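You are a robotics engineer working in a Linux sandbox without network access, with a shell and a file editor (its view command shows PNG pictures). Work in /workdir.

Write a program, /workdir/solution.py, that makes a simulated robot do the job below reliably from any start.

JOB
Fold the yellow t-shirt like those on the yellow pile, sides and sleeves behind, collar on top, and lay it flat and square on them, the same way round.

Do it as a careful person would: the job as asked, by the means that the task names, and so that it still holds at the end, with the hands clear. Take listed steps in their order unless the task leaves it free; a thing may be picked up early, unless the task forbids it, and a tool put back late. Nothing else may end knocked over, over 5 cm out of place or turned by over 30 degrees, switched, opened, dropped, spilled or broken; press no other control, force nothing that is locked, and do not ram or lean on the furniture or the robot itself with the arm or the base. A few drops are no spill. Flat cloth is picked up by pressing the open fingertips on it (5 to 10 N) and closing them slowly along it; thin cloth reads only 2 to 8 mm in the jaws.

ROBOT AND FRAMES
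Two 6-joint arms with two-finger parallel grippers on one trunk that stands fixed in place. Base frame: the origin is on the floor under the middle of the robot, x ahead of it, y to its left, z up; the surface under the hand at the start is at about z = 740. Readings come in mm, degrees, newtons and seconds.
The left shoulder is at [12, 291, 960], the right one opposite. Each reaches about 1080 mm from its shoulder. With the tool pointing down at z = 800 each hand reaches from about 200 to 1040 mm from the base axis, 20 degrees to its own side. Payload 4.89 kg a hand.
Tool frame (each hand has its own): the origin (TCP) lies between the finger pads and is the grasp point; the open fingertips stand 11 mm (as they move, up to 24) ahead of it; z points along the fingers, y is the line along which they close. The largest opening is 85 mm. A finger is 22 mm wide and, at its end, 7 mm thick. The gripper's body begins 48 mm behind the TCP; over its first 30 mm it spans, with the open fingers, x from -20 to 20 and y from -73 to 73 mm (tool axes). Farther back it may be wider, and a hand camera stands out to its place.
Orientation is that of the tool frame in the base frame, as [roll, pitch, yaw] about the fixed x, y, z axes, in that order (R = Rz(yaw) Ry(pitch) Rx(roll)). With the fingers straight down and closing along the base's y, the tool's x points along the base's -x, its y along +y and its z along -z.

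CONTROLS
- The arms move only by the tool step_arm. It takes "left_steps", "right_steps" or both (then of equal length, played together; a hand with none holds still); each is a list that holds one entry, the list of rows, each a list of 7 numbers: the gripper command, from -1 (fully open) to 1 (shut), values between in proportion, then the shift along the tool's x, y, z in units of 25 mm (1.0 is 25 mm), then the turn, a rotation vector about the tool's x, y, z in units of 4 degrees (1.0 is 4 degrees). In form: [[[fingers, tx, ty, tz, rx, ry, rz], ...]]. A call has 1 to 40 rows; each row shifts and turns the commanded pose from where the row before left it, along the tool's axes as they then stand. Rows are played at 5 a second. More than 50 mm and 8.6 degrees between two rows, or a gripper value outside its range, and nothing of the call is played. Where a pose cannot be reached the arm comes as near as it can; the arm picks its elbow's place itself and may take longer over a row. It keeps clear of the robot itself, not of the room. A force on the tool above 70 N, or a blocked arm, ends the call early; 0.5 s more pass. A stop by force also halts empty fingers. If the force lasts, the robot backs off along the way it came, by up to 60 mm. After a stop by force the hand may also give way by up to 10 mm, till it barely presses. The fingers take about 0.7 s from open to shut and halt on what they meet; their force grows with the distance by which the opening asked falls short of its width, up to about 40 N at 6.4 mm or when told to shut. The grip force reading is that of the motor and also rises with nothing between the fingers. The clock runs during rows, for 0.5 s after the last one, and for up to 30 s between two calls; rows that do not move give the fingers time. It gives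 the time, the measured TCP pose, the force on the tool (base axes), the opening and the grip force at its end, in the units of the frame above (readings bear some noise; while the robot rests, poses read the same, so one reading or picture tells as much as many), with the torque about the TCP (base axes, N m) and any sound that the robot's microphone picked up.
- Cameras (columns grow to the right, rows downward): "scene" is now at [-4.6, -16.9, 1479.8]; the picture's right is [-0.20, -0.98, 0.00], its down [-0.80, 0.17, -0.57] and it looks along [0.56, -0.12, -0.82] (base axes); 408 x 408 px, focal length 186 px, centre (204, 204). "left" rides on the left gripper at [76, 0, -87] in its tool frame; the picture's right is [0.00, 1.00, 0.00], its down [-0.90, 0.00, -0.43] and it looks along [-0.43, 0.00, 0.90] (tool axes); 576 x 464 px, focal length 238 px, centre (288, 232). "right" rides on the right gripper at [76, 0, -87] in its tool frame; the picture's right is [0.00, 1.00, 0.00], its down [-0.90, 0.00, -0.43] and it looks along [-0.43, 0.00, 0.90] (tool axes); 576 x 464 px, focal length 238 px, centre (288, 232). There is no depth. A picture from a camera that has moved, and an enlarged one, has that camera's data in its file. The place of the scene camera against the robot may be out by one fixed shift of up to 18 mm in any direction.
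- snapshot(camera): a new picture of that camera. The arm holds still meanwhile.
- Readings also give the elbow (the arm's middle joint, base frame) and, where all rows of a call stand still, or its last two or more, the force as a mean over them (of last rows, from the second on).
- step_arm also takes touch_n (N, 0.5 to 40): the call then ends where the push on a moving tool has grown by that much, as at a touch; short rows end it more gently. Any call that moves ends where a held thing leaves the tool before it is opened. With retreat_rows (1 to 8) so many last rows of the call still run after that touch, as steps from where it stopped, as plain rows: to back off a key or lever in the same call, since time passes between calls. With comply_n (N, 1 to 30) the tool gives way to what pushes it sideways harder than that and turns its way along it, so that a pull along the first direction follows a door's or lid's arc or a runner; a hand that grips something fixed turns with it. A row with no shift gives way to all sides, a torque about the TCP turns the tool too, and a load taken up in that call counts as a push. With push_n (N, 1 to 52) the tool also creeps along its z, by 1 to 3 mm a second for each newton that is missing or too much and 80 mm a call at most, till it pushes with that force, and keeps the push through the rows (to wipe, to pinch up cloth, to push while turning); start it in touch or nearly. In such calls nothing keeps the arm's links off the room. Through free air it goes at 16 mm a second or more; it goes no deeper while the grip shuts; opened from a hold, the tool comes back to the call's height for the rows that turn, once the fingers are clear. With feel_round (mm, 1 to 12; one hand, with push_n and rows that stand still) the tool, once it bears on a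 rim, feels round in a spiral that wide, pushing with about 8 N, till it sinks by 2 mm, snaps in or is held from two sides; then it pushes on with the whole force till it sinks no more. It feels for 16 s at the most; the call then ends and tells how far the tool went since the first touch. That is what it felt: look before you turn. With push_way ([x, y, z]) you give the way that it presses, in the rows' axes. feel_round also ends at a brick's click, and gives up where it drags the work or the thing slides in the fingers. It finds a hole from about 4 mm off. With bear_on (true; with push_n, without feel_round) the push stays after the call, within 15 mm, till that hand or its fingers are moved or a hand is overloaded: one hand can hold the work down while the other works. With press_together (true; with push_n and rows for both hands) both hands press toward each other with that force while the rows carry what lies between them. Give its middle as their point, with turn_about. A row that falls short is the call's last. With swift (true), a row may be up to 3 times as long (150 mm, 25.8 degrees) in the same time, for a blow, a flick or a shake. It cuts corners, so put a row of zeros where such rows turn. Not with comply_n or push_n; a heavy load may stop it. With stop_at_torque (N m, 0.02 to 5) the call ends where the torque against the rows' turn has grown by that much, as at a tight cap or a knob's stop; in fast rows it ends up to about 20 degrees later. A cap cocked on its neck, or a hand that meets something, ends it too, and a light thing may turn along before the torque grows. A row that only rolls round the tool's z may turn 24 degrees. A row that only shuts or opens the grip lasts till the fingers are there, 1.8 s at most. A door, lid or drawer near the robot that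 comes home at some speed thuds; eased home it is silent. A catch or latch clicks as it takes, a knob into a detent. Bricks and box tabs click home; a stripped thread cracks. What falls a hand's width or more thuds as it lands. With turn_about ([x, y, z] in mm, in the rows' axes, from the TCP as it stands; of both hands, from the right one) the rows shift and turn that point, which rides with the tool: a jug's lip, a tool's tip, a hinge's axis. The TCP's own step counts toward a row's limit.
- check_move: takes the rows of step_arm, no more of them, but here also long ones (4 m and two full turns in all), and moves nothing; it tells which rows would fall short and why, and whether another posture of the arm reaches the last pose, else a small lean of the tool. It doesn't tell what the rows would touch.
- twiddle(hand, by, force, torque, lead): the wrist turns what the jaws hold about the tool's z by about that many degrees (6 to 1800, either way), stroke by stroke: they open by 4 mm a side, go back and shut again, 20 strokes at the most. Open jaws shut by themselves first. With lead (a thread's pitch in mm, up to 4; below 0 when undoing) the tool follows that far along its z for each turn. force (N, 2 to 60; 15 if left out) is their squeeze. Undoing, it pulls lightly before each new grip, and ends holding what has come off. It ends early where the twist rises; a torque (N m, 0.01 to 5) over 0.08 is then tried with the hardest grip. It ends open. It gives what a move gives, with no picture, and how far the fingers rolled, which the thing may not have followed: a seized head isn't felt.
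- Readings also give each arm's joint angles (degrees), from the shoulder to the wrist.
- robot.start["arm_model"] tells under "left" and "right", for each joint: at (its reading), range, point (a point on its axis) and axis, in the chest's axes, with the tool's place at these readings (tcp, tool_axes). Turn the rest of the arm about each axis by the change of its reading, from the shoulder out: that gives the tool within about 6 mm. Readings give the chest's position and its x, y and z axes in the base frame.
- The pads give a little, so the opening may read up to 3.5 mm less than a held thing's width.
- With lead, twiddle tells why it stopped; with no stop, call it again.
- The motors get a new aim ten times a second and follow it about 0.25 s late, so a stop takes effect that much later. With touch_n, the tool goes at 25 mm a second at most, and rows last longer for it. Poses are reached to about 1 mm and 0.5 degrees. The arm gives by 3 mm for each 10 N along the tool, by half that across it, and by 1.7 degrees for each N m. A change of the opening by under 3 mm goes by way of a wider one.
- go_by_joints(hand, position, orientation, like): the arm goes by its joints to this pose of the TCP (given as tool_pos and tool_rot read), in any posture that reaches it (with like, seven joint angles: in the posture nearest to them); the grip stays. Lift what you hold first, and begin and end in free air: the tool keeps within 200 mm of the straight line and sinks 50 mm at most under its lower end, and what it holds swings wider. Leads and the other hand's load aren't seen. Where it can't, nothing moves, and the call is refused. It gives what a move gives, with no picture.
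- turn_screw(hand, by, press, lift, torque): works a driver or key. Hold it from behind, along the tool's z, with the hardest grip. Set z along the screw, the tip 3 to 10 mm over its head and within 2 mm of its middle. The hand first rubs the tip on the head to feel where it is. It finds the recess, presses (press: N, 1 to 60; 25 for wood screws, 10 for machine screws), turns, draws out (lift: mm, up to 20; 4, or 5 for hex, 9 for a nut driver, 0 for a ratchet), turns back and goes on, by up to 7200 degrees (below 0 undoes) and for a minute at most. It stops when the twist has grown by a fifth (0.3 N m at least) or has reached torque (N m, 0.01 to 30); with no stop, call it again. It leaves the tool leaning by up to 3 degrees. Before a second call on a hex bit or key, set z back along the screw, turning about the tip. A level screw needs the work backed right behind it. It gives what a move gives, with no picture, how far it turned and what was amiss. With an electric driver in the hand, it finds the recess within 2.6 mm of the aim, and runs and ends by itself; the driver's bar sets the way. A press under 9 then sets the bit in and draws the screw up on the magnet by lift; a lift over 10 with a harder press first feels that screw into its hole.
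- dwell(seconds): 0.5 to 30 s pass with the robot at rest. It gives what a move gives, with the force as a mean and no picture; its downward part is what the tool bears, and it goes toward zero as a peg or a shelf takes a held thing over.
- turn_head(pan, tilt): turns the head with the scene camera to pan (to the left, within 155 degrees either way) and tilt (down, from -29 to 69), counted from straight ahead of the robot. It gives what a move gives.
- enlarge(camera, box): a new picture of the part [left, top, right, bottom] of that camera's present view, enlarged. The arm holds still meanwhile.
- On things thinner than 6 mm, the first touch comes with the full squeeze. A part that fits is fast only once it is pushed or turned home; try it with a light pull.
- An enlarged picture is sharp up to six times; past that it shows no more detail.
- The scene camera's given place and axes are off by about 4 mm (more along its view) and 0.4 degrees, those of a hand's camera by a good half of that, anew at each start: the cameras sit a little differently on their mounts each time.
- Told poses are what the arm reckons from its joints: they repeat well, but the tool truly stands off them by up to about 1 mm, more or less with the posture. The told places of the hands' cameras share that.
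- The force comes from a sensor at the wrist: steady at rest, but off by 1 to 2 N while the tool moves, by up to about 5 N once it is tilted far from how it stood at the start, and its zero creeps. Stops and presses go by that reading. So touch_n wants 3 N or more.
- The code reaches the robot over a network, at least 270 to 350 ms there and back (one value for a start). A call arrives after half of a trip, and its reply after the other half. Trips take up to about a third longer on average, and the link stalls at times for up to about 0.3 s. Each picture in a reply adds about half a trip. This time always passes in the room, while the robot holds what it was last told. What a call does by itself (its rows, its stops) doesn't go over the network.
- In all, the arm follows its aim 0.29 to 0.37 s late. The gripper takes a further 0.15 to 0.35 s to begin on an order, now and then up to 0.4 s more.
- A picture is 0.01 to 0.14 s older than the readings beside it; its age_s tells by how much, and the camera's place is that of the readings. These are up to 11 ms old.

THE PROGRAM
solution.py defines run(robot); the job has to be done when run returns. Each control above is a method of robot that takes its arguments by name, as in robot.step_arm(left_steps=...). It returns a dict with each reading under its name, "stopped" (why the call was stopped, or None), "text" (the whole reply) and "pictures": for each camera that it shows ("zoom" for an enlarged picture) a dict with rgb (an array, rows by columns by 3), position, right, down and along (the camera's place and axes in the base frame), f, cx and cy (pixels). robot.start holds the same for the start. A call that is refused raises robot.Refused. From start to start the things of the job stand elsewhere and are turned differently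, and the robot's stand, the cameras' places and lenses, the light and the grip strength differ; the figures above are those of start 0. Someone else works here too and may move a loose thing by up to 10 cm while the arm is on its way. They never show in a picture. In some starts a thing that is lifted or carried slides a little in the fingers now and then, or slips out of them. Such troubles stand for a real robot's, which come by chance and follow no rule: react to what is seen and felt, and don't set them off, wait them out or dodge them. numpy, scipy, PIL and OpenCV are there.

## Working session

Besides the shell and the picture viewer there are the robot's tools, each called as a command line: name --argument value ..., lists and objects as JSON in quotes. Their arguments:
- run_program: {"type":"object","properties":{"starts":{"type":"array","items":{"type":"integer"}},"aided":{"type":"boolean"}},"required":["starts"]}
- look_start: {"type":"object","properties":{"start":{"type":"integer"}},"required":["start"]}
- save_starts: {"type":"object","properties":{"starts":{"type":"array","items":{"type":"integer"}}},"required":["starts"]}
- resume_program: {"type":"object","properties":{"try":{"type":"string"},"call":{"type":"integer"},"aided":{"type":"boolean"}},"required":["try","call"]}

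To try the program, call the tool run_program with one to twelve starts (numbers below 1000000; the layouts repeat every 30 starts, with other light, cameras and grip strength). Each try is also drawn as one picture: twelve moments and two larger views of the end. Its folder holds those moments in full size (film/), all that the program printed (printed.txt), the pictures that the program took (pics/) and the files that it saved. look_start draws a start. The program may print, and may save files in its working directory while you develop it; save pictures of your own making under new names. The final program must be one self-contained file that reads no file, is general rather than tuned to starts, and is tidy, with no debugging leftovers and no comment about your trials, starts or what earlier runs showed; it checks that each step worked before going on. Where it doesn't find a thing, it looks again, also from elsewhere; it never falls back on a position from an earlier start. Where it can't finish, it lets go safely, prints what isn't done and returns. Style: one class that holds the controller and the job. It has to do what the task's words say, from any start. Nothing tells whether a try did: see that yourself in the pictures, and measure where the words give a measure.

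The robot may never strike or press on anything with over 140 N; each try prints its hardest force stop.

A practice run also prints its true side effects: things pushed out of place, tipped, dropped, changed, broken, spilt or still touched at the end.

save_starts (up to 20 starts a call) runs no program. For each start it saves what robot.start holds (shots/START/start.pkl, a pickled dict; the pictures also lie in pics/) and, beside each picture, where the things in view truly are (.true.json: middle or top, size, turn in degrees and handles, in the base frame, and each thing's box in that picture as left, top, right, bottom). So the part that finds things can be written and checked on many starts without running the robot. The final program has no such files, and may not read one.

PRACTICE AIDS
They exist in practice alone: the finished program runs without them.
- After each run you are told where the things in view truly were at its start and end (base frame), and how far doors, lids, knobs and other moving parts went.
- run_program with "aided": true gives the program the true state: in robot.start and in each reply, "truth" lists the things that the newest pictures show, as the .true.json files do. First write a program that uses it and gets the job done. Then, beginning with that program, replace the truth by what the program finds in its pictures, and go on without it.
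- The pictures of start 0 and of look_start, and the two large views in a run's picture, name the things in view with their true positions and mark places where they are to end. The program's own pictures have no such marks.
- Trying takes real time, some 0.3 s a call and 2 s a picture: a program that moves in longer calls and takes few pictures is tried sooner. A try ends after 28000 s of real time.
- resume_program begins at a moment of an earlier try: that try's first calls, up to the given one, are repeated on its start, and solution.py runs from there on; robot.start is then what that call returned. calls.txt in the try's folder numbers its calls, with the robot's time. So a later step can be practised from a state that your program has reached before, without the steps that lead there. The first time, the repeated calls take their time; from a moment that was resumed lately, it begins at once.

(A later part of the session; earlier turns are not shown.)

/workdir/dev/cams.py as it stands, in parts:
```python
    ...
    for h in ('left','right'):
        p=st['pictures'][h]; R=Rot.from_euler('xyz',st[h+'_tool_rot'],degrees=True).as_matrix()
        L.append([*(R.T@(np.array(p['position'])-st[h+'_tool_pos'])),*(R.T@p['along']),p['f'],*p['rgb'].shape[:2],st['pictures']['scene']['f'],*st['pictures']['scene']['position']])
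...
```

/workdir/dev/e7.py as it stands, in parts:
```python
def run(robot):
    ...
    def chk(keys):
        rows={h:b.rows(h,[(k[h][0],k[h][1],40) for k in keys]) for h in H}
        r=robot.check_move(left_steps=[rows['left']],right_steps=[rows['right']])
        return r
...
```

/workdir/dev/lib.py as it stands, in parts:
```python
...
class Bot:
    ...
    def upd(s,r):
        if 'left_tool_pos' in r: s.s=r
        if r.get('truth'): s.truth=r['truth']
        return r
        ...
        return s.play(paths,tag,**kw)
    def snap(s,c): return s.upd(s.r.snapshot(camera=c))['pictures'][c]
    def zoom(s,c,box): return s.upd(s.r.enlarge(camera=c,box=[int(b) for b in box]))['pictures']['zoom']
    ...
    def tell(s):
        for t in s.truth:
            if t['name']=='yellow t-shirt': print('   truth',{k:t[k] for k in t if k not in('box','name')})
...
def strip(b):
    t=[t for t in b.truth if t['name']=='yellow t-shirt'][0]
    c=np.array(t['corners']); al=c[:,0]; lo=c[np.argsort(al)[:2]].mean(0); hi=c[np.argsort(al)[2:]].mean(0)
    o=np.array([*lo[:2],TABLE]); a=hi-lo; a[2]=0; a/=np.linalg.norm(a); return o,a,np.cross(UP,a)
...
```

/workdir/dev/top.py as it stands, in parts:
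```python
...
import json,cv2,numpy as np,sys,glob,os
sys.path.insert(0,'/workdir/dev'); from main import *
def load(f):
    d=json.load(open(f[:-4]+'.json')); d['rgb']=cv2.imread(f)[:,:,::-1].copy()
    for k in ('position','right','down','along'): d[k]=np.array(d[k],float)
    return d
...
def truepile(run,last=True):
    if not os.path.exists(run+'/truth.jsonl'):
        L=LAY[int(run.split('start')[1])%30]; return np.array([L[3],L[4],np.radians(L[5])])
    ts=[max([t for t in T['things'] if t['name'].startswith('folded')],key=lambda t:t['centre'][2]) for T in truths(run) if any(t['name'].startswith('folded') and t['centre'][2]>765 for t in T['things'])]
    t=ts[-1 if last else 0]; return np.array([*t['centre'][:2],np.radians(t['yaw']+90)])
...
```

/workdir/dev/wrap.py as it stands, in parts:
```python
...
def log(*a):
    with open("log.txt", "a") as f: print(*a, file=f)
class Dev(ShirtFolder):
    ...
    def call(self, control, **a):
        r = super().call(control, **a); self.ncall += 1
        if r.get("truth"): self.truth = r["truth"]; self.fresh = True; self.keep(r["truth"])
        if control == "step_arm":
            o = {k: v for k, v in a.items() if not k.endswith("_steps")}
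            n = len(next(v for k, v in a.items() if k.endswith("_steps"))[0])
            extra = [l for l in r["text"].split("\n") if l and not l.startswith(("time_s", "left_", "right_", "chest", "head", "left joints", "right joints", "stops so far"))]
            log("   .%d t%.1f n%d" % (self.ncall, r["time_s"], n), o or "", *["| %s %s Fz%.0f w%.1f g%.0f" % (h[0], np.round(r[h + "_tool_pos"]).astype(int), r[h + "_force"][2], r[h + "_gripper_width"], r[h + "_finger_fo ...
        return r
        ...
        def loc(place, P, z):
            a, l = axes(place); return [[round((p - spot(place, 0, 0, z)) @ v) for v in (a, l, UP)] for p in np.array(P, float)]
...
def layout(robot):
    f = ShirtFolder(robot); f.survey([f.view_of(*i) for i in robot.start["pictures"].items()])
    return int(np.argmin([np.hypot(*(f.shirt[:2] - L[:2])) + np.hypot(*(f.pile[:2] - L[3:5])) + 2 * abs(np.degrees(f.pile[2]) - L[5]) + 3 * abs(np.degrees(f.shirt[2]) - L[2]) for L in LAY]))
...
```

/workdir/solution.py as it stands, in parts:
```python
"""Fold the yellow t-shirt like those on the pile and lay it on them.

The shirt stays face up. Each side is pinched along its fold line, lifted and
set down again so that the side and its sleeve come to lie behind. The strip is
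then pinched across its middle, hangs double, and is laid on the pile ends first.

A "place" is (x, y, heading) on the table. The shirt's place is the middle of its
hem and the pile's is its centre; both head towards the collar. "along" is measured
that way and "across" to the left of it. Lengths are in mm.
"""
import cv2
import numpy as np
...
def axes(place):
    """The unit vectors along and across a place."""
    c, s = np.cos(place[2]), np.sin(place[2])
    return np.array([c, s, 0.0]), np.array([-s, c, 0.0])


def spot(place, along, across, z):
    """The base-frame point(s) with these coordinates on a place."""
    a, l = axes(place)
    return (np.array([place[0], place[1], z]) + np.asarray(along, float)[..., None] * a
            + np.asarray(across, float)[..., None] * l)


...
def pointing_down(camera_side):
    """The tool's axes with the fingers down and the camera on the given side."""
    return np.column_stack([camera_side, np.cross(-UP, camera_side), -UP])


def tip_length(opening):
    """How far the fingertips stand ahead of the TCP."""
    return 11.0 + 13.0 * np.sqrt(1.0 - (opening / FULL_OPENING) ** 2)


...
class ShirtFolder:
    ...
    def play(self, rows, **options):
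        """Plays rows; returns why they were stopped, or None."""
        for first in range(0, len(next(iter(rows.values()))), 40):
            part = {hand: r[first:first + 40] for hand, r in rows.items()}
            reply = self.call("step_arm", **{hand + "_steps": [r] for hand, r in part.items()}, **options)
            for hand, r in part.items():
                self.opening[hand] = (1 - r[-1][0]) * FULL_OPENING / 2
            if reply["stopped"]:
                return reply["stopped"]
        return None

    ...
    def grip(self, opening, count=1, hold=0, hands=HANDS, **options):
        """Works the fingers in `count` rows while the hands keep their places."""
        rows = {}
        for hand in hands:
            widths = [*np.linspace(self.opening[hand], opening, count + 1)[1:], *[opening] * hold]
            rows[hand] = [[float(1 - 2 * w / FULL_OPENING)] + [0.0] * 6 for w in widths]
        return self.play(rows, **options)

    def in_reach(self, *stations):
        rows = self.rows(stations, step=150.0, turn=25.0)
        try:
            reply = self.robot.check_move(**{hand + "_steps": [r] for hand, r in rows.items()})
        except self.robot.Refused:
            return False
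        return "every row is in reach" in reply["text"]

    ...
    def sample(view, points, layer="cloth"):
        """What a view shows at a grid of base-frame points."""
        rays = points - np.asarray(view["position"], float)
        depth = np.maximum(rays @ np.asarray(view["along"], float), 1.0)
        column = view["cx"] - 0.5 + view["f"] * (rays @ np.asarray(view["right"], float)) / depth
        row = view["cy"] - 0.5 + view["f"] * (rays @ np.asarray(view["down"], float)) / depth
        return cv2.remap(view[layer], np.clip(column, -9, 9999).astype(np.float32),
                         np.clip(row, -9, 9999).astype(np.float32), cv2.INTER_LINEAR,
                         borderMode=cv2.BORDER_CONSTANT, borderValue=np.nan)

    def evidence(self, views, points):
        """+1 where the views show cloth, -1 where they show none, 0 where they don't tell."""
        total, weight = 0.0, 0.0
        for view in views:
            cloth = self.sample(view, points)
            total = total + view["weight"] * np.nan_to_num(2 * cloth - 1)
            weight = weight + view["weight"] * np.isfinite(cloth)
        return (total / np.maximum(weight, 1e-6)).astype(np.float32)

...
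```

View /workdir/dev/m.png

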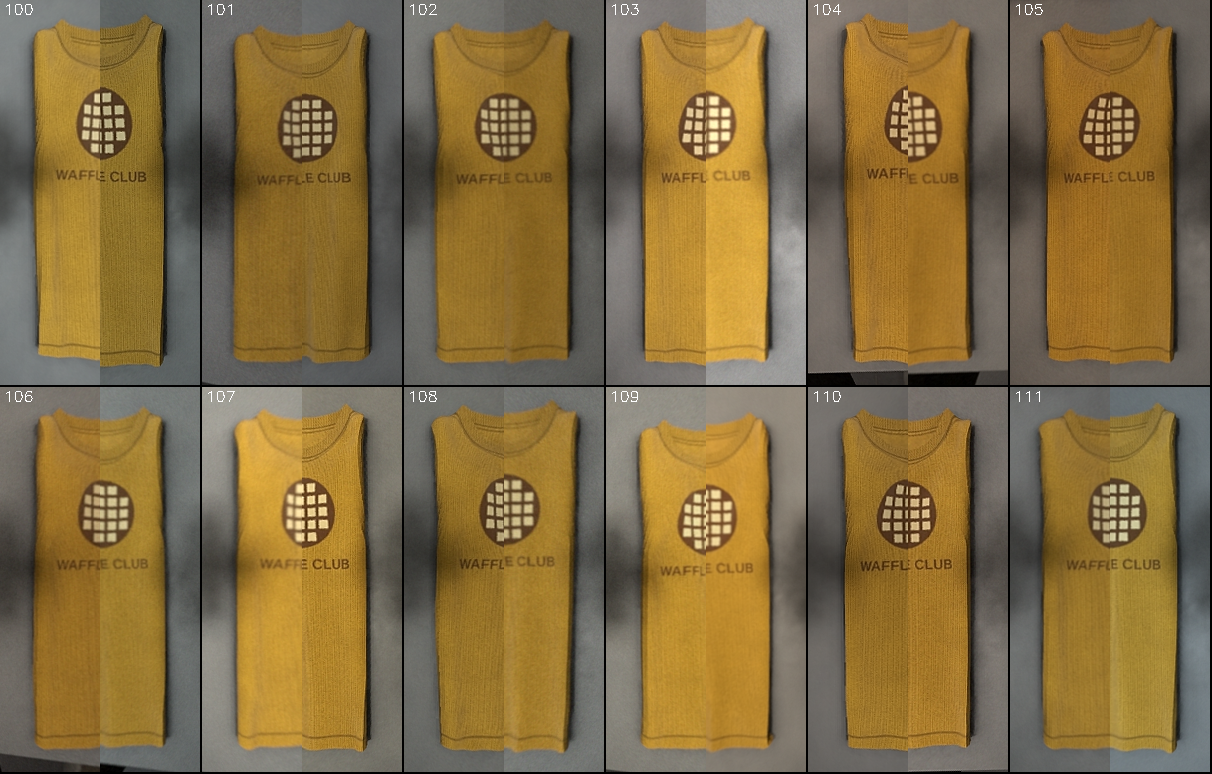

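```bash
cd /workdir/dev && cp main.py main_v1.py && cp wrap.py wrap_v1.py && cat > main.py <<'EOF'
"""Fold the yellow t-shirt like those on the pile and lay it on them.

The shirt stays face up. Each side is pinched along its fold line, lifted and
set down again so that the side and its sleeve come to lie behind. The strip is
then pinched across its middle, hangs double, and is laid on the pile ends first.

A "place" is (x, y, heading) on the table. The shirt's place is the middle of its
hem and the pile's is its centre; both head towards the collar. "along" is measured
that way and "across" to the left of it. A "side" is 1 (left) or -1 (right).
A "station" maps hands to (position, tool axes, opening). Lengths are in mm.
"""
import cv2
import numpy as np
from scipy.spatial.transform import Rotation

TABLE = 740.0
UP = np.array([0.0, 0.0, 1.0])
HANDS = {"left": 1, "right": -1}
FULL_OPENING = 85.0
CAMERA_IN_TOOL = np.array([76.0, 0.0, -87.0])
MAP_X, MAP_Y, MAP_CELL = (50.0, 950.0), (-800.0, 700.0), 5.0

# The left half of the spread shirt as (along, across), from the hem to the neck.
HALF_SHIRT = [(-1, 0), (-1, 165), (263, 165), (247, 203), (335, 260), (397, 163),
              (433, 70), (447, 55), (436, 33), (432, 0)]
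SHIRT_LENGTH = 432.0
USUAL_PILE = np.array([215.0, 185.0])

# Where along the shirt each hand pinches a side, and how far inside the pile's width
# the fold lies there: folded edges spread when the strip is doubled.
SIDE_PINCH = {"left": 20.0, "right": 405.0}
ALLOWANCE = {1: (11.0, 4.0), -1: (10.0, 9.0)}
SIDE_OPENING, STRIP_OPENING = 30.0, 70.0

# (across, outward lean) of the hands on the strip. Leaning further and moving apart
# keeps the hanging halves from flaring.
BITE, CARRY = (55.0, 8.0), (62.0, 20.0)

# Where the hands pat the folded shirt, as (along, across) on the pile.
PATS = ((-88, 74), (-88, 36), (-30, 76), (25, 78), (80, 78), (30, 36))


def axes(place):
    """The unit vectors along and across a place."""
    c, s = np.cos(place[2]), np.sin(place[2])
    return np.array([c, s, 0.0]), np.array([-s, c, 0.0])


def spot(place, along, across, z):
    """The base-frame point(s) with these coordinates on a place."""
    ahead, left = axes(place)
    return (np.array([place[0], place[1], z]) + np.asarray(along, float)[..., None] * ahead
            + np.asarray(across, float)[..., None] * left)


def shifted(place, along, across, turn=0.0):
    return np.array([*spot(place, along, across, 0.0)[:2], place[2] + turn])


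def distance(outline, place, other):
    """How far an outline's corners move at most from one place to another."""
    return np.linalg.norm(spot(place, *outline.T, 0.0) - spot(other, *outline.T, 0.0), axis=1).max()


def turned(axis, degrees):
    return Rotation.from_rotvec(axis * np.radians(degrees)).as_matrix()


def pointing_down(camera_side):
    """The tool's axes with the fingers down and the camera on the given side."""
    return np.column_stack([camera_side, np.cross(-UP, camera_side), -UP])


def tip_length(opening):
    """How far the fingertips stand ahead of the TCP."""
    return 11.0 + 13.0 * np.sqrt(1.0 - (opening / FULL_OPENING) ** 2)


def box_outline(size):
    return np.array([(-1, -1), (-1, 1), (1, 1), (1, -1)]) * size / 2


def probes(outline, spacing=8.0):
    """Points along an outline's edges, with their outward normals."""
    points, normals = [], []
    for start, end in zip(outline, np.roll(outline, -1, axis=0)):
        length = np.linalg.norm(end - start)
        way = (end - start) / length
        for gone in np.arange(spacing, length - spacing, spacing):
            points.append(start + gone * way)
            normals.append((-way[1], way[0]))
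    return np.array(points), np.array(normals)


class ShirtFolder:
    """Drives both arms through the job. A step that cannot be done raises RuntimeError."""

    def __init__(self, robot):
        self.robot = robot
        self.now = robot.start
        self.opening = dict.fromkeys(HANDS, FULL_OPENING)
        self.shirt = self.pile = None
        self.folded = set()         # the sides that lie behind
        self.untidy = set()         # folded sides on which cloth sticks out
        self.flaws = None           # the probes at which the shirt was last seen off its outline
        self.pile_size = USUAL_PILE
        self.pile_top = TABLE + 40.0

    # ---------------------------------------------------------------- moving

    def call(self, control, **arguments):
        reply = getattr(self.robot, control)(**arguments)
        if "left_tool_pos" in reply:
            self.now = reply
        return reply

    def pose(self, hand):
        turn = Rotation.from_euler("xyz", self.now[hand + "_tool_rot"], degrees=True)
        return np.array(self.now[hand + "_tool_pos"], float), turn.as_matrix()

    def gap(self, hand):
        return self.now[hand + "_gripper_width"]

    def rows(self, stations, step=40.0, turn=8.0, hold=0):
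        """Each hand's rows through stations, followed by `hold` rows that stand still."""
        rows = {hand: [] for hand in stations[0]}
        last = {hand: (*self.pose(hand), self.opening[hand]) for hand in rows}
        for station in stations:
            ways = {hand: (station[hand][0] - last[hand][0],
                           Rotation.from_matrix(last[hand][1].T @ station[hand][1]).as_rotvec()) for hand in rows}
            count = int(np.ceil(max(max(np.linalg.norm(way) / step, np.degrees(np.linalg.norm(spin)) / turn, 1)
                                    for way, spin in ways.values())))
            for hand, (way, spin) in ways.items():
                _, start, opening = last[hand]
                for i, width in enumerate(np.linspace(opening, station[hand][2], count + 1)[1:]):
                    tool = start @ Rotation.from_rotvec(spin * i / count).as_matrix()
                    row = (1 - 2 * width / FULL_OPENING, *(tool.T @ way / count / 25), *(np.degrees(spin) / count / 4))
                    rows[hand].append([float(value) for value in row])
            last = station
        return {hand: own + [[own[-1][0]] + [0.0] * 6] * hold for hand, own in rows.items()}

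    def play(self, rows, **options):
        """Plays rows; returns why they were stopped, or None."""
        for first in range(0, max(map(len, rows.values())), 40):
            part = {hand: own[first:first + 40] for hand, own in rows.items()}
            reply = self.call("step_arm", **{hand + "_steps": [own] for hand, own in part.items()}, **options)
            for hand, own in part.items():
                self.opening[hand] = (1 - own[-1][0]) * FULL_OPENING / 2
            if reply["stopped"]:
                return reply["stopped"]
        return None

    def move(self, *stations, step=40.0, hold=0):
        """Takes the hands through stations. Cloth coming off the fingers is no reason to stay there."""
        for _ in range(3):
            stopped = self.play(self.rows(stations, step, hold=hold))
            if not stopped:
                return
            if "left the tool" not in stopped:
                break
        raise RuntimeError("a move was " + stopped)

    def carry(self, *stations, step, hold=0):
        """Takes the pinched cloth through stations; tells whether it got there in both hands."""
        stopped = self.play(self.rows(stations, step, hold=hold))
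        if stopped and "left the tool" not in stopped:
            raise RuntimeError("a move with the shirt was " + stopped)
        return not stopped and min(map(self.gap, HANDS)) > 0.8

    def grip(self, opening, count=1, hold=0, hands=HANDS, **options):
        """Works the fingers in `count` rows while the hands keep their places."""
        rows = {}
        for hand in hands:
            widths = [*np.linspace(self.opening[hand], opening, count + 1)[1:], *[opening] * hold]
            rows[hand] = [[float(1 - 2 * width / FULL_OPENING)] + [0.0] * 6 for width in widths]
        self.play(rows, **options)

    def in_reach(self, station):
        rows = self.rows([station], step=150.0, turn=25.0)
        reply = self.call("check_move", **{hand + "_steps": [own] for hand, own in rows.items()})
        return "every row is in reach" in reply["text"]

    def press(self, points, tools, opening, force):
        """Sets the open fingertips on the given points and leans on them lightly."""
        def above(height):
            return {hand: (point - tools[hand][:, 2] * (tip_length(opening) + height), tools[hand], opening)
                    for hand, point in points.items()}

        self.move(above(45), above(18))
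        if any(np.linalg.norm(self.pose(hand)[0] - goal[0]) > 12 for hand, goal in above(18).items()):
            raise RuntimeError("the shirt lies out of reach")
        self.play(self.rows([above(-3)], step=5.0), touch_n=6)
        for _ in range(4):
            self.grip(opening, 4, hands=points, push_n=force)
            if all(abs(self.now[hand + "_force"][2]) > force / 3 for hand in points):
                return
        raise RuntimeError("the fingertips did not come to bear on the shirt")

    @staticmethod
    def side_by_side(place, along, across, lean, z, opening, tilt=0.0):
        """Both hands closing along a place, cameras outward; `tilt` lets the right one reach further."""
        ahead, left = axes(place)
        return {hand: (spot(place, along, across * side, z),
                       turned(left, -tilt * (side < 0)) @ turned(ahead, -lean * side) @ pointing_down(left * side),
                       opening) for hand, side in HANDS.items()}

    def let_go(self):
        """Sets down whatever the hands hold and lifts them clear."""
        def level(z):
            return {hand: (np.append(self.pose(hand)[0][:2], z), self.pose(hand)[1], self.opening[hand])
                    for hand in HANDS}

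        heights = [self.pose(hand)[0][2] for hand in HANDS]
        if any(self.opening[hand] < 1 and self.gap(hand) > 0.8 for hand in HANDS):
            self.play(self.rows([level(min(*heights, self.pile_top + 50))], step=15.0))
        self.grip(SIDE_OPENING, hold=1)
        self.play(self.rows([level(max(*heights, TABLE + 220))], step=25.0))

    # ---------------------------------------------------------------- seeing

    @staticmethod
    def view_of(camera, picture):
        """A picture with, for each pixel, how yellow it is (0 to 1; NaN where it is dark or the gripper may be)."""
        rgb = cv2.GaussianBlur(np.asarray(picture["rgb"], np.float32), (0, 0), 0.7)
        red, green, blue = rgb.transpose(2, 0, 1)
        cloth = np.clip(((red - blue) / (red + 5) - 0.28) / 0.28, 0, 1)
        cloth *= np.clip((green / (red + 1) - 0.45) / 0.1, 0, 1)
        cloth[rgb.max(axis=2) < 22] = np.nan
        if camera in HANDS:
            row, column = np.indices(cloth.shape)
            cloth[row > picture["cy"] + 6 + 0.6 * np.maximum(0, abs(column - picture["cx"]) - 125)] = np.nan
        return dict(picture, cloth=cloth, grey=rgb.mean(axis=2), weight=1.0 if camera in HANDS else 0.4)

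    def look(self, *cameras):
        return [self.view_of(camera, self.call("snapshot", camera=camera)["pictures"][camera]) for camera in cameras]

    @staticmethod
    def sample(view, points, layer="cloth"):
        """What a view shows at a grid of base-frame points."""
        rays = points - np.asarray(view["position"], float)
        depth = np.maximum(rays @ np.asarray(view["along"], float), 1.0)
        column = view["cx"] - 0.5 + view["f"] * (rays @ np.asarray(view["right"], float)) / depth
        row = view["cy"] - 0.5 + view["f"] * (rays @ np.asarray(view["down"], float)) / depth
        return cv2.remap(view[layer], np.clip(column, -9, 9999).astype(np.float32),
                         np.clip(row, -9, 9999).astype(np.float32), cv2.INTER_LINEAR,
                         borderMode=cv2.BORDER_CONSTANT, borderValue=np.nan)

    def evidence(self, views, points):
        """+1 where the views show cloth, -1 where they show none, 0 where they don't tell."""
        total, weight = 0.0, 0.0
        for view in views:
            cloth = self.sample(view, points)
            total = total + view["weight"] * np.nan_to_num(2 * cloth - 1)
            weight = weight + view["weight"] * np.isfinite(cloth)
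        return (total / np.maximum(weight, 1e-6)).astype(np.float32)

    def search(self, views, outline, z, near=None):
        """The place where an outline fits the yellow best, and a score of up to 1 for that fit."""
        x, y = np.meshgrid(np.arange(*MAP_X, MAP_CELL), np.arange(*MAP_Y, MAP_CELL), indexing="ij")
        middle = (outline.min(axis=0) + outline.max(axis=0)) / 2
        size = int(np.linalg.norm(outline - middle, axis=1).max() / MAP_CELL) + 8
        seen = np.pad(self.evidence(views, np.dstack([x, y, np.full_like(x, z)])), size)
        disc = cv2.getStructuringElement(cv2.MORPH_ELLIPSE, (13, 13))
        best_place, best_score = None, -np.inf
        for heading in np.radians(np.arange(-45, 46, 3)):
            corners = spot((0, 0, heading), *(outline - middle).T, 0.0)[:, 1::-1] / MAP_CELL + size
            inside = cv2.fillPoly(np.zeros((2 * size + 1,) * 2, np.uint8), [np.round(corners * 8).astype(np.int32)],
                                  1, shift=3).astype(np.float32)
            pattern = 2 * inside - cv2.dilate(inside, disc) - 0.75 * cv2.erode(inside, disc)
            score = cv2.matchTemplate(seen, pattern, cv2.TM_CCORR) / abs(pattern).sum()
            if near is not None:
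                expected = spot(near, *middle, z)
                score -= 2e-4 * np.hypot(x - expected[0], y - expected[1]) + 0.05 * abs(heading - near[2])
            cell = np.unravel_index(score.argmax(), score.shape)
            if score[cell] > best_score:
                best_place, best_score = shifted((x[cell], y[cell], heading), *-middle), score[cell]
        return best_place, best_score

    def edge_offsets(self, views, place, points, normals, z, reach):
        """For each view, how far out along its normal the cloth ends at each point (NaN if that is not seen)."""
        way = np.arange(-reach - 7, reach + 8.0)
        lines = points[:, None] + way[:, None] * normals[:, None]
        found = np.full((len(views), len(points)), np.nan)
        for offsets, view in zip(found, views):
            cloth = self.sample(view, spot(place, lines[..., 0], lines[..., 1], z))
            windows = np.lib.stride_tricks.sliding_window_view(cloth, 15, axis=1)
            drop = np.nan_to_num(windows[..., :7].mean(axis=2) - windows[..., 8:].mean(axis=2))
            at = drop.argmax(axis=1)
            clear = drop.max(axis=1) > 0.55
            offsets[clear] = (way[at] - 0.5 + windows[np.arange(len(points)), at].sum(axis=1))[clear]
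        return found

    def refine(self, views, outline, place, z, stretch=False):
        """Fits an outline to the cloth's edges; returns its place and its scales along and across."""
        scale = np.ones(2)
        for reach in (22, 14, 14):
            points, normals = probes(outline * scale)
            offsets = self.edge_offsets(views, place, points, normals, z, reach)
            seen = np.nonzero(np.isfinite(offsets))
            points, normals, misfit = points[seen[1]], normals[seen[1]], offsets[seen]
            lever = points[:, 0] * normals[:, 1] - points[:, 1] * normals[:, 0]
            terms = np.column_stack([normals, lever / 200, points * normals / 100 * stretch])
            weight = np.ones(len(misfit))
            for _ in range(6):
                change = np.linalg.solve(terms.T @ (terms * weight[:, None]) + 0.05 * np.eye(5),
                                         terms.T @ (weight * misfit))
                weight = 1 / (1 + ((misfit - terms @ change) / 3.0) ** 2)
            place = shifted(place, change[0], change[1], change[2] / 200)
            scale *= 1 + change[3:] / 100
        return place, scale

    def faults(self, views, outline, place, z, slack):
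        """At which probes of an outline cloth sticks out, and at which it falls short, by more than `slack`."""
        points, normals = probes(outline)
        lines = points + np.array([slack, -slack])[:, None, None] * normals
        outside, inside = self.evidence(views, spot(place, lines[..., 0], lines[..., 1], z))
        return np.array([outside > 0.5, inside < -0.5])

    def survey(self, views=None):
        """Finds shirt and pile roughly, if need be with the arms out of the way and the head turned."""
        tool = pointing_down(np.array([-1.0, 0.0, 0.0]))
        for pan, x in ((0, 400), (-20, 550), (20, 300), (None, None)):
            if views:
                shirt, shirt_score = self.search(views, self.outline(self.folded), TABLE + 3)
                pile, pile_score = self.search(views, box_outline(self.pile_size), self.pile_top - 15)
                if min(shirt_score, pile_score) > 0.5:
                    self.shirt, self.pile = shirt, pile
                    return
            if pan is not None:
                self.move({hand: (np.array([x, 380.0 * side, TABLE + 290]), tool, FULL_OPENING)
                           for hand, side in HANDS.items()}, hold=1)
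                self.call("turn_head", pan=pan, tilt=55)
                views = self.look("scene", *HANDS)
        raise RuntimeError("the pile was not found" if shirt_score > 0.5 else "the shirt was not found lying smooth")

    # ---------------------------------------------------------------- the pile

    def look_down_on_pile(self):
        """Two views from above, a little apart, with the left hand's camera."""
        tool = pointing_down(-axes(self.pile)[0])
        views = []
        for across in (60, -60):
            camera = spot(self.pile, -28, across, self.pile_top + 340)
            self.move({"left": (camera - tool @ CAMERA_IN_TOOL, tool, FULL_OPENING)}, hold=1)
            views += self.look("left")
        return views

    def print_height(self, views):
        """The height at which two views of the chest print on the pile coincide; NaN if they never do."""
        along, across = np.meshgrid(np.arange(-70, 70.0), np.arange(-60, 60.0))
        heights = np.arange(TABLE + 5, TABLE + 130)
        likeness = np.zeros(len(heights))
        for i, z in enumerate(heights):
            first, second = (self.sample(view, spot(self.pile, along, across, z), "grey") for view in views)
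            both = np.isfinite(first + second)
            if both.mean() > 0.5:
                likeness[i] = np.corrcoef(first[both], second[both])[0, 1]
        return heights[likeness.argmax()] if likeness.max() > 0.45 else np.nan

    def measure_pile(self):
        """Fixes the pile's place, size and height. Its print lies in a shallow hollow, its outline lower still."""
        for _ in range(4):
            views = self.look_down_on_pile()
            outline = box_outline(USUAL_PILE)
            place, score = self.search(views, outline, self.pile_top - 10, near=self.pile)
            if score < 0.45:
                self.survey()
                continue
            moved, self.pile = np.linalg.norm(place[:2] - self.pile[:2]), place
            height = self.print_height(views)
            if moved < 35 and np.isfinite(height):
                self.pile_top = height + 8
                self.pile, scale = self.refine(views, outline, place, height - 10, stretch=True)
                self.pile_size = USUAL_PILE * scale
                return
        raise RuntimeError("the pile could not be measured")

    def pile_has_moved(self):
        """Looks past the hanging shirt and corrects the pile's place if it is no longer the same."""
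        views = self.look(*HANDS)
        for view in views:
            view["cloth"][:, int(view["cx"]) - 70:int(view["cx"]) + 70] = np.nan
        outline = box_outline(self.pile_size)
        place, score = self.search(views, outline, self.pile_top - 12, near=self.pile)
        if score < 0.25:
            views = self.look("scene")
            place, score = self.search(views, outline, self.pile_top - 12, near=self.pile)
            if score < 0.4:
                raise RuntimeError("the pile was not found again")
        place, _ = self.refine(views, outline, place, self.pile_top - 12)
        if distance(outline, place, self.pile) < 15:
            return False
        self.pile = place
        return True

    # ---------------------------------------------------------------- the shirt on the table

    def fold_line(self, side, along):
        """How far from the shirt's middle line a side is folded."""
        return self.pile_size[1] / 2 - np.interp(along, list(SIDE_PINCH.values()), ALLOWANCE[side])

    def outline(self, folded):
        """The shirt's outline with these sides folded behind."""
        halves = []
        for side in (1, -1):
            half = HALF_SHIRT
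            if side in folded:
                half = [half[0], *((along, self.fold_line(side, along)) for along in (-1, 427)), *half[-4:]]
            halves.append(np.array(half, float) * (1, side))
        return np.vstack([halves[0], halves[1][-2:0:-1]])

    def loose_side(self):
        """The side that is to be folded next, or 0 when both are done."""
        return next((side for side in (1, -1) if side not in self.folded or side in self.untidy), 0)

    def along_side(self, side, out, z, opening):
        """Both hands in a line, closing across the shirt, `out` beyond a side's fold line."""
        tool = pointing_down(-axes(self.shirt)[0])
        return {hand: (spot(self.shirt, along, side * (self.fold_line(side, along) + out), z), tool, opening)
                for hand, along in SIDE_PINCH.items()}

    def hover(self, side):
        """Brings the hands over a side, or over the strip for side 0, without crossing them."""
        if side:
            station = self.along_side(side, -30, TABLE + 195, SIDE_OPENING)
        else:
            station = self.side_by_side(self.shirt, SHIRT_LENGTH / 2, 100, BITE[1], TABLE + 200, STRIP_OPENING)
        if abs(self.pose("left")[1][:, 1] @ station["left"][1][:, 1]) < 0.5:
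            self.move({hand: (spot(self.shirt, along, 130 * HANDS[hand], TABLE + 180), self.pose(hand)[1],
                              station[hand][2]) for hand, along in (("left", 20), ("right", 350))})
        self.move(station, hold=1)

    def fit_shirt(self, views, folded):
        """Place, score and faults of the outline with these sides folded."""
        outline, z = self.outline(folded), TABLE + 3 + 2 * len(folded)
        place, score = self.search(views, outline, z, near=self.shirt)
        place, _ = self.refine(views, outline, place, z)
        return place, score, self.faults(views, outline, place, z, 18), folded

    def find_shirt(self, side):
        """Fixes the shirt's place from above, and sees whether the folds made so far have held."""
        for _ in range(4):
            self.hover(side)
            views = self.look(*HANDS)
            shapes = [self.folded, *(self.folded - {undone} for undone in self.folded)]
            fits = [fit for fit in (self.fit_shirt(views, shape) for shape in shapes) if fit[1] > 0.4]
            if not fits:
                self.survey()
                continue
            place, _, faults, self.folded = min(fits, key=lambda fit: fit[2].sum())
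            outline = self.outline(self.folded)
            moved, self.shirt = distance(outline, place, self.shirt), place
            if moved < 50:
                facing = probes(outline)[1][:, 1]
                self.untidy = {done for done in self.folded if (faults[0] & (facing * done > 0.95)).sum() > 3}
                self.flaws = faults.any(axis=0)
                return
        raise RuntimeError("the shirt was not found lying smooth")

    def pinch(self, station, force, least_gap):
        """Pinches the cloth up at a station's points. Returns False if the shirt has been moved meanwhile."""
        points = {hand: point for hand, (point, _, _) in station.items()}
        tools = {hand: tool for hand, (_, tool, _) in station.items()}
        opening = station["left"][2]
        self.press(points, tools, opening, force + 1)
        faults = self.faults(self.look(*HANDS), self.outline(self.folded), self.shirt, points["left"][2], 14)
        if (faults.any(axis=0) & ~self.flaws).sum() > 6:
            return False
        for attempt in range(3):
            if attempt:
                self.grip(opening, hold=1, hands=points)
                self.press(points, tools, opening, force + 1)
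            self.grip(0.0, round(opening / 10), hold=2, hands=points, push_n=force)
            points = {hand: point for hand, point in points.items() if self.gap(hand) < least_gap}
            if not points:
                return True
            force += 1
        raise RuntimeError("the fingers got no hold of the cloth")

    def fold_side(self, side):
        """Lifts a side by its fold line and draws it outward as it comes down, so that its flap goes under."""
        if not self.pinch(self.along_side(side, 0, TABLE + 3, SIDE_OPENING), 6, 2.2):
            return
        z = np.mean([self.pose(hand)[0][2] for hand in HANDS])
        shift = 30.0
        if not self.folded:
            # The first fold also draws the shirt towards the pile, which brings its other side into easy reach.
            corners = spot(self.pile, *box_outline(self.pile_size).T, 0.0)
            room = min((corners - spot(self.shirt, 0, self.fold_line(side, 0), 0.0)) @ axes(self.shirt)[1])
            shift = float(np.clip(room - 110, 45, 110))

        def at(out, height, opening=0.0):
            return self.along_side(side, out, z + height, opening)

        if not (self.carry(at(-10, 30), at(shift - 190, 162), step=20.0, hold=2)
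                and self.carry(at(shift - 10, 8), at(shift, 6), step=15.0, hold=1)):
            shift = 0.0
            self.move(at(shift, 6), step=15.0)
        self.grip(SIDE_OPENING, hold=1)
        self.move(at(shift + 15, 40, SIDE_OPENING), at(shift, 120, SIDE_OPENING))
        self.shirt = shifted(self.shirt, 0, side * shift)
        self.folded = self.folded | {side}
        self.untidy = self.untidy - {side}

    def lift_strip(self):
        """Lifts the strip where the pile's length wants its fold; tells whether it now hangs from both hands."""
        along = SHIRT_LENGTH - self.pile_size[0]
        if not self.pinch(self.side_by_side(self.shirt, along, *BITE, TABLE + 6, STRIP_OPENING), 8, 4.5):
            return False
        if self.carry(self.side_by_side(self.shirt, along, CARRY[0], BITE[1], TABLE + 85, 0.0),
                      self.side_by_side(self.shirt, along, *CARRY, self.pile_top + 264, 0.0), step=30.0):
            return True
        self.let_go()
        return False

    # ---------------------------------------------------------------- the job

    def fold(self):
        """Folds both sides behind, again if a look shows that one did not stay, and lifts the strip."""
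        for _ in range(9):
            side = self.loose_side()
            self.find_shirt(side)
            if side != self.loose_side():
                continue
            if side:
                self.fold_side(side)
            elif self.lift_strip():
                return
        raise RuntimeError("the folds would not stay")

    def lay_on_pile(self):
        """Sets the hanging ends on the pile's far edge and draws the fold down to its near edge."""
        def at(along, height, opening=0.0, tilt=0.0):
            return self.side_by_side(self.pile, along, *CARRY, self.pile_top + tip_length(0.0) + height, opening, tilt)

        far, near = self.pile_size[0] / 2 + 1, 8 - self.pile_size[0] / 2
        for _ in range(4):
            tilt = next((tilt for tilt in (0, 15) if self.in_reach(at(far, 240, tilt=tilt))), 30)
            if not self.carry(at(far, 240, tilt=tilt), step=35.0, hold=2):
                raise RuntimeError("the shirt slipped on the way to the pile")
            if not self.pile_has_moved():
                break
        else:
            raise RuntimeError("the pile was not seen at rest")
        if not self.carry(at(far, 200, tilt=tilt), at(near + 38, 24), at(near + 30, 18), step=20.0, hold=1):
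            self.move(at(near + 30, 18), step=20.0)
        self.grip(SIDE_OPENING, hold=1)
        self.move(at(near + 5, 42, SIDE_OPENING), at(near + 5, 70, SIDE_OPENING))

    def pat_flat(self):
        """Presses the folds down with the shut fingertips and takes the hands away."""
        def at(along, across, height, opening=0.0):
            return self.side_by_side(self.pile, along, across, 10, self.pile_top + tip_length(0.0) + height, opening)

        for along, across in PATS:
            self.move(at(along, across, 52), at(along, across, 26), step=25.0)
            self.grip(0.0, 8, push_n=8)
            self.move(at(along, across, 52), step=25.0)
        self.move(at(0, 110, 170, FULL_OPENING))
        self.move({"right": (spot(self.pile, -100, -400, TABLE + 230), pointing_down(-axes(self.pile)[0]),
                             FULL_OPENING)})

    def inspect(self):
        """Checks from above that the pile is one flat shirt higher, chest up, and has kept its outline."""
        views = self.look_down_on_pile()
        if not 8 < self.print_height(views) - self.pile_top < 50:
            raise RuntimeError("the shirt does not lie flat and chest up on the pile")
        if self.faults(views, box_outline(self.pile_size), self.pile, self.pile_top + 5, 22).sum() > 3:
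            raise RuntimeError("the shirt's edges are not in line with the pile's")

    def run(self):
        start_views = [self.view_of(*item) for item in self.robot.start["pictures"].items()]
        steps = [("find the shirt and the pile", lambda: self.survey(start_views)),
                 ("measure the pile", self.measure_pile),
                 ("fold the shirt", self.fold),
                 ("lay it on the pile", self.lay_on_pile),
                 ("pat it flat", self.pat_flat),
                 ("see it lie flat and square", self.inspect)]
        for number, (_, step) in enumerate(steps):
            try:
                step()
            except (RuntimeError, self.robot.Refused) as trouble:
                print(f"Not done: {', '.join(name for name, _ in steps[number:])}. Reason: {trouble}.")
                try:
                    self.let_go()
                except self.robot.Refused as refusal:
                    print(f"The hands could not be lifted clear: {refusal}.")
                return
        print("Done: the folded shirt lies flat and square on the pile.")


def run(robot):
    ShirtFolder(robot).run()
EOF
python3 -m py_compile main.py; awk 'length>120' main.py | wc -l; wc -l main.py
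sed -i 's/from main import \*/from main_v1 import */' top.py
cat > t_checks.py <<'EOF'
"""offline test of the new checks on the pictures of v1 runs"""
import sys,glob,re,json,cv2,numpy as np,time
import top
from main import *
from multiprocessing import Pool
def one(run):
    class R: start={}
    f=ShirtFolder(R); V=lambda p:f.view_of(p.split('_')[-1][:-4],top.load(p))
    ls=sorted(glob.glob(run+'/pics/*_left.png')); rs=sorted(glob.glob(run+'/pics/*_right.png'))
    pair=lambda i:[V([l for l in ls if l<rs[i]][-1]),V(rs[i])]
    f.survey([V(p) for p in sorted(glob.glob(run+'/pics/000_*.png'))])
    f.look_down_on_pile=lambda:[V(ls[1]),V(ls[2])]
    f.measure_pile(); out=run.split('/')[-1]
    L=[np.array(re.search(r'\[(.*?)\]',l).group(1).split(),float) for l in open(run+'/log.txt') if l.startswith('SHIRT')]
    for k,folded in enumerate((set(),{1},{1,-1})):
        f.folded=folded; f.shirt=L[k]; vs=pair(1+2*k)
        fits=[f.fit_shirt(vs,s) for s in [folded,*(folded-{u} for u in folded)]]
        out+=' |'+' '.join('%.2f/%d'%(x[1],x[2].sum()) for x in fits)
        pl=fits[0][0]; fl=fits[0][2].any(axis=0); vs=pair(2+2*k); z=TABLE+(6 if k==2 else 3)
        c=lambda a,b:(f.faults(vs,f.outline(folded),shifted(pl,a,b),z,14).any(axis=0)&~fl).sum()
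        out+=' p%d(%d %d %d %d)'%(c(0,0),c(22,0),c(-22,0),c(0,22),c(0,-22))
    vs=pair(7)
    for v in vs: v["cloth"][:, int(v["cx"]) - 70:int(v["cx"]) + 70] = np.nan
    o=box_outline(f.pile_size); pl,s=f.search(vs,o,f.pile_top-12,near=f.pile); pl,_=f.refine(vs,o,pl,f.pile_top-12)
    tp=top.truepile(run); loc=lambda p:'%3.0f %3.0f %4.1f'%(*[(spot(p,0,0,0)-spot(tp,0,0,0))@a for a in axes(tp)],np.degrees(p[2]-tp[2]))
    out+=' | hang %.2f d%2.0f [%s] first [%s]'%(s,distance(o,pl,f.pile),loc(pl),loc(f.pile))
    vs=[V(ls[-2]),V(ls[-1])]
    out+=' | h%2.0f f%d'%(f.print_height(vs)-f.pile_top,f.faults(vs,o,f.pile,f.pile_top+5,22).sum())
    return out
if __name__=='__main__':
    runs=sorted(r for p in sys.argv[1:] for r in glob.glob(f'/workdir/runs/{p}*'))
    cv2.setNumThreads(1)
    for o in Pool(4).map(one,runs): print(o)
EOF
time python3 t_checks.py 017 018
```

```text
0
593 main.py
017_start25 |0.69/1 p0(17 28 3 2) |0.70/1 0.44/58 p1(18 27 5 6) |0.87/0 0.44/78 0.42/80 p0(0 0 49 41) | hang 0.49 d 9 [ -4   8  1.0] first [ -8   1  0.4] | h28 f0
017_start27 |0.70/3 p0(17 36 3 3) |0.69/2 0.43/60 p1(17 33 4 6) |0.88/0 0.47/78 0.43/73 p0(0 0 49 46) | hang 0.47 d 8 [ -4   4  1.1] first [ -5  -2  0.0] | h34 f0
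017_start28 |0.68/2 p0(18 34 3 1) |0.65/2 0.43/53 p1(18 36 5 10) |0.81/0 0.39/86 0.40/79 p0(0 0 49 48) | hang 0.49 d 4 [ -4   2  1.8] first [ -3   3  0.9] | h31 f1
017_start29 |0.70/2 p0(18 28 3 1) |0.66/2 0.43/60 p1(12 30 4 8) |0.90/0 0.48/76 0.46/71 p0(0 0 46 57) | hang 0.50 d 4 [ -3   2  0.5] first [ -2  -1  0.1] | h27 f0
017_start30 |0.70/3 p0(18 30 3 6) |0.67/2 0.43/59 p1(11 37 3 8) |0.89/0 0.44/79 0.43/73 p0(0 0 48 46) | hang 0.50 d 8 [ -8   2  0.7] first [ -3  -2 -0.0] | h31 f0
017_start32 |0.68/1 p0(17 28 3 2) |0.65/0 0.42/54 p2(17 35 0 9) |0.87/0 0.44/78 0.43/74 p0(0 0 44 29) | hang 0.47 d 7 [ -5   4  1.7] first [ -6  -2  0.8] | h31 f0
017_start36 |0.67/2 p0(17 27 2 1) |0.67/2 0.42/63 p0(14 33 8 9) |0.86/0 0.45/76 0.44/72 p0(0 0 29 36) | hang 0.49 d 4 [ -6   3  1.0] first [ -4   1  0.2] | h29 f0
017_start42 |0.70/1 p0(17 25 2 0) |0.69/1 0.44/59 p1(11 30 8 9) |0.92/0 0.47/76 0.46/75 p0(0 0 48 30) | hang 0.47 d 7 [ -2   7  1.1] first [ -7   2  0.8] | h34 f0
017_start47 |0.68/3 p0(13 23 3 7) |0.67/1 0.43/62 p1(14 27 7 9) |0.90/0 0.46/77 0.45/74 p0(0 0 45 41) | hang 0.52 d 5 [ -6   4  1.0] first [ -5  -0  0.6] | h30 f0
017_start50 |0.67/1 p0(18 26 3 0) |0.67/1 0.42/52 p2(11 26 5 8) |0.87/0 0.43/77 0.43/64 p0(0 0 44 32) | hang 0.49 d 7 [ -5   6  1.3] first [ -7   3  0.3] | h32 f0
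017_start52 |0.70/2 p0(18 29 3 2) |0.67/1 0.43/60 p1(17 30 3 7) |0.87/0 0.45/78 0.43/78 p0(0 0 44 41) | hang 0.52 d 8 [ -5   4  0.9] first [ -3  -2  0.4] | h34 f0
017_start53 |0.69/1 p0(17 28 3 3) |0.67/1 0.42/61 p2(15 29 0 9) |0.87/0 0.45/76 0.45/75 p0(0 0 42 32) | hang 0.47 d 6 [ -2   5  0.7] first [ -6   2  1.1] | h30 f0
018_start100 |0.66/3 p0(13 32 3 6) |0.64/2 0.42/55 p1(14 29 7 9) |0.87/0 0.42/80 0.42/72 p0(0 0 49 48) | hang 0.48 d 6 [ -7   1  1.7] first [ -3   1  0.8] | h34 f0
018_start101 |0.67/0 p0(17 24 3 2) |0.66/0 0.41/59 p0(17 22 0 9) |0.89/0 0.46/77 0.43/72 p0(0 0 43 30) | hang 0.47 d 9 [ -3   4  2.2] first [ -6  -1  1.0] | h29 f0
018_start102 |0.69/1 p0(18 30 4 2) |0.67/0 0.42/62 p1(18 31 0 8) |0.90/0 0.48/76 0.45/73 p0(0 0 48 35) | hang 0.48 d 4 [ -1   3  1.5] first [ -3   2  0.9] | h30 f0
018_start103 |0.68/0 p0(18 36 3 2) |0.68/0 0.42/60 p2(19 35 5 9) |0.85/0 0.43/79 0.42/73 p0(0 0 44 48) | hang 0.48 d 6 [ -3   5  1.6] first [ -5   2  0.7] | h30 f1
018_start104 |0.66/1 p0(17 36 3 1) |0.65/1 0.43/56 p0(14 35 5 7) |0.81/0 0.40/82 0.40/74 p0(0 0 49 42) | hang 0.47 d 5 [ -1   5  0.6] first [ -5   4  0.4] | h32 f1
018_start105 |0.68/1 p0(18 36 2 0) |0.68/1 0.42/60 p1(11 35 8 7) |0.88/0 0.45/78 0.44/72 p0(0 0 49 43) | hang 0.48 d 4 [ -2   3  1.7] first [ -4   3  0.8] | h28 f0
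018_start106 |0.69/0 p0(17 26 4 3) |0.66/0 0.43/52 p1(15 24 0 7) |0.86/0 0.43/77 0.43/72 p0(0 0 47 36) | hang 0.48 d 7 [ -0   3  1.6] first [ -3   1  0.6] | h31 f0
018_start107 |0.67/2 p0(17 28 3 4) |0.68/0 0.44/63 p1(14 35 5 8) |0.90/0 0.45/78 0.45/74 p0(0 0 49 43) | hang 0.49 d 7 [ -8   4  1.3] first [ -5   0  0.5] | h32 f0
018_start108 |0.69/2 p0(8 25 5 8) |0.66/1 0.42/67 p1(5 26 8 8) |0.89/0 0.49/76 0.46/76 p0(0 0 47 28) | hang 0.45 d11 [ -3   5  1.2] first [-10  -2  0.8] | h31 f0
018_start109 |0.67/0 p0(16 20 3 2) |0.66/0 0.43/49 p0(17 22 2 8) |0.84/0 0.41/75 0.41/74 p0(0 0 49 41) | hang 0.48 d 5 [ -7   2  0.5] first [ -3  -1  0.4] | h28 f1
018_start110 |0.67/0 p0(18 25 4 3) |0.67/0 0.42/58 p1(17 28 0 8) |0.84/0 0.43/79 0.41/73 p0(0 0 49 44) | hang 0.48 d 7 [ -3   5  1.3] first [ -5   0  0.5] | h23 f0
018_start111 |0.67/2 p0(15 36 3 6) |0.67/1 0.42/61 p1(17 36 6 9) |0.88/0 0.47/76 0.45/74 p0(0 0 50 34) | hang 0.48 d 6 [ -4   5  0.5] first [ -5  -1  0.3] | h28 f0
real	0m14.:00s
user	0m27.895s
sys	0m1.301s
```

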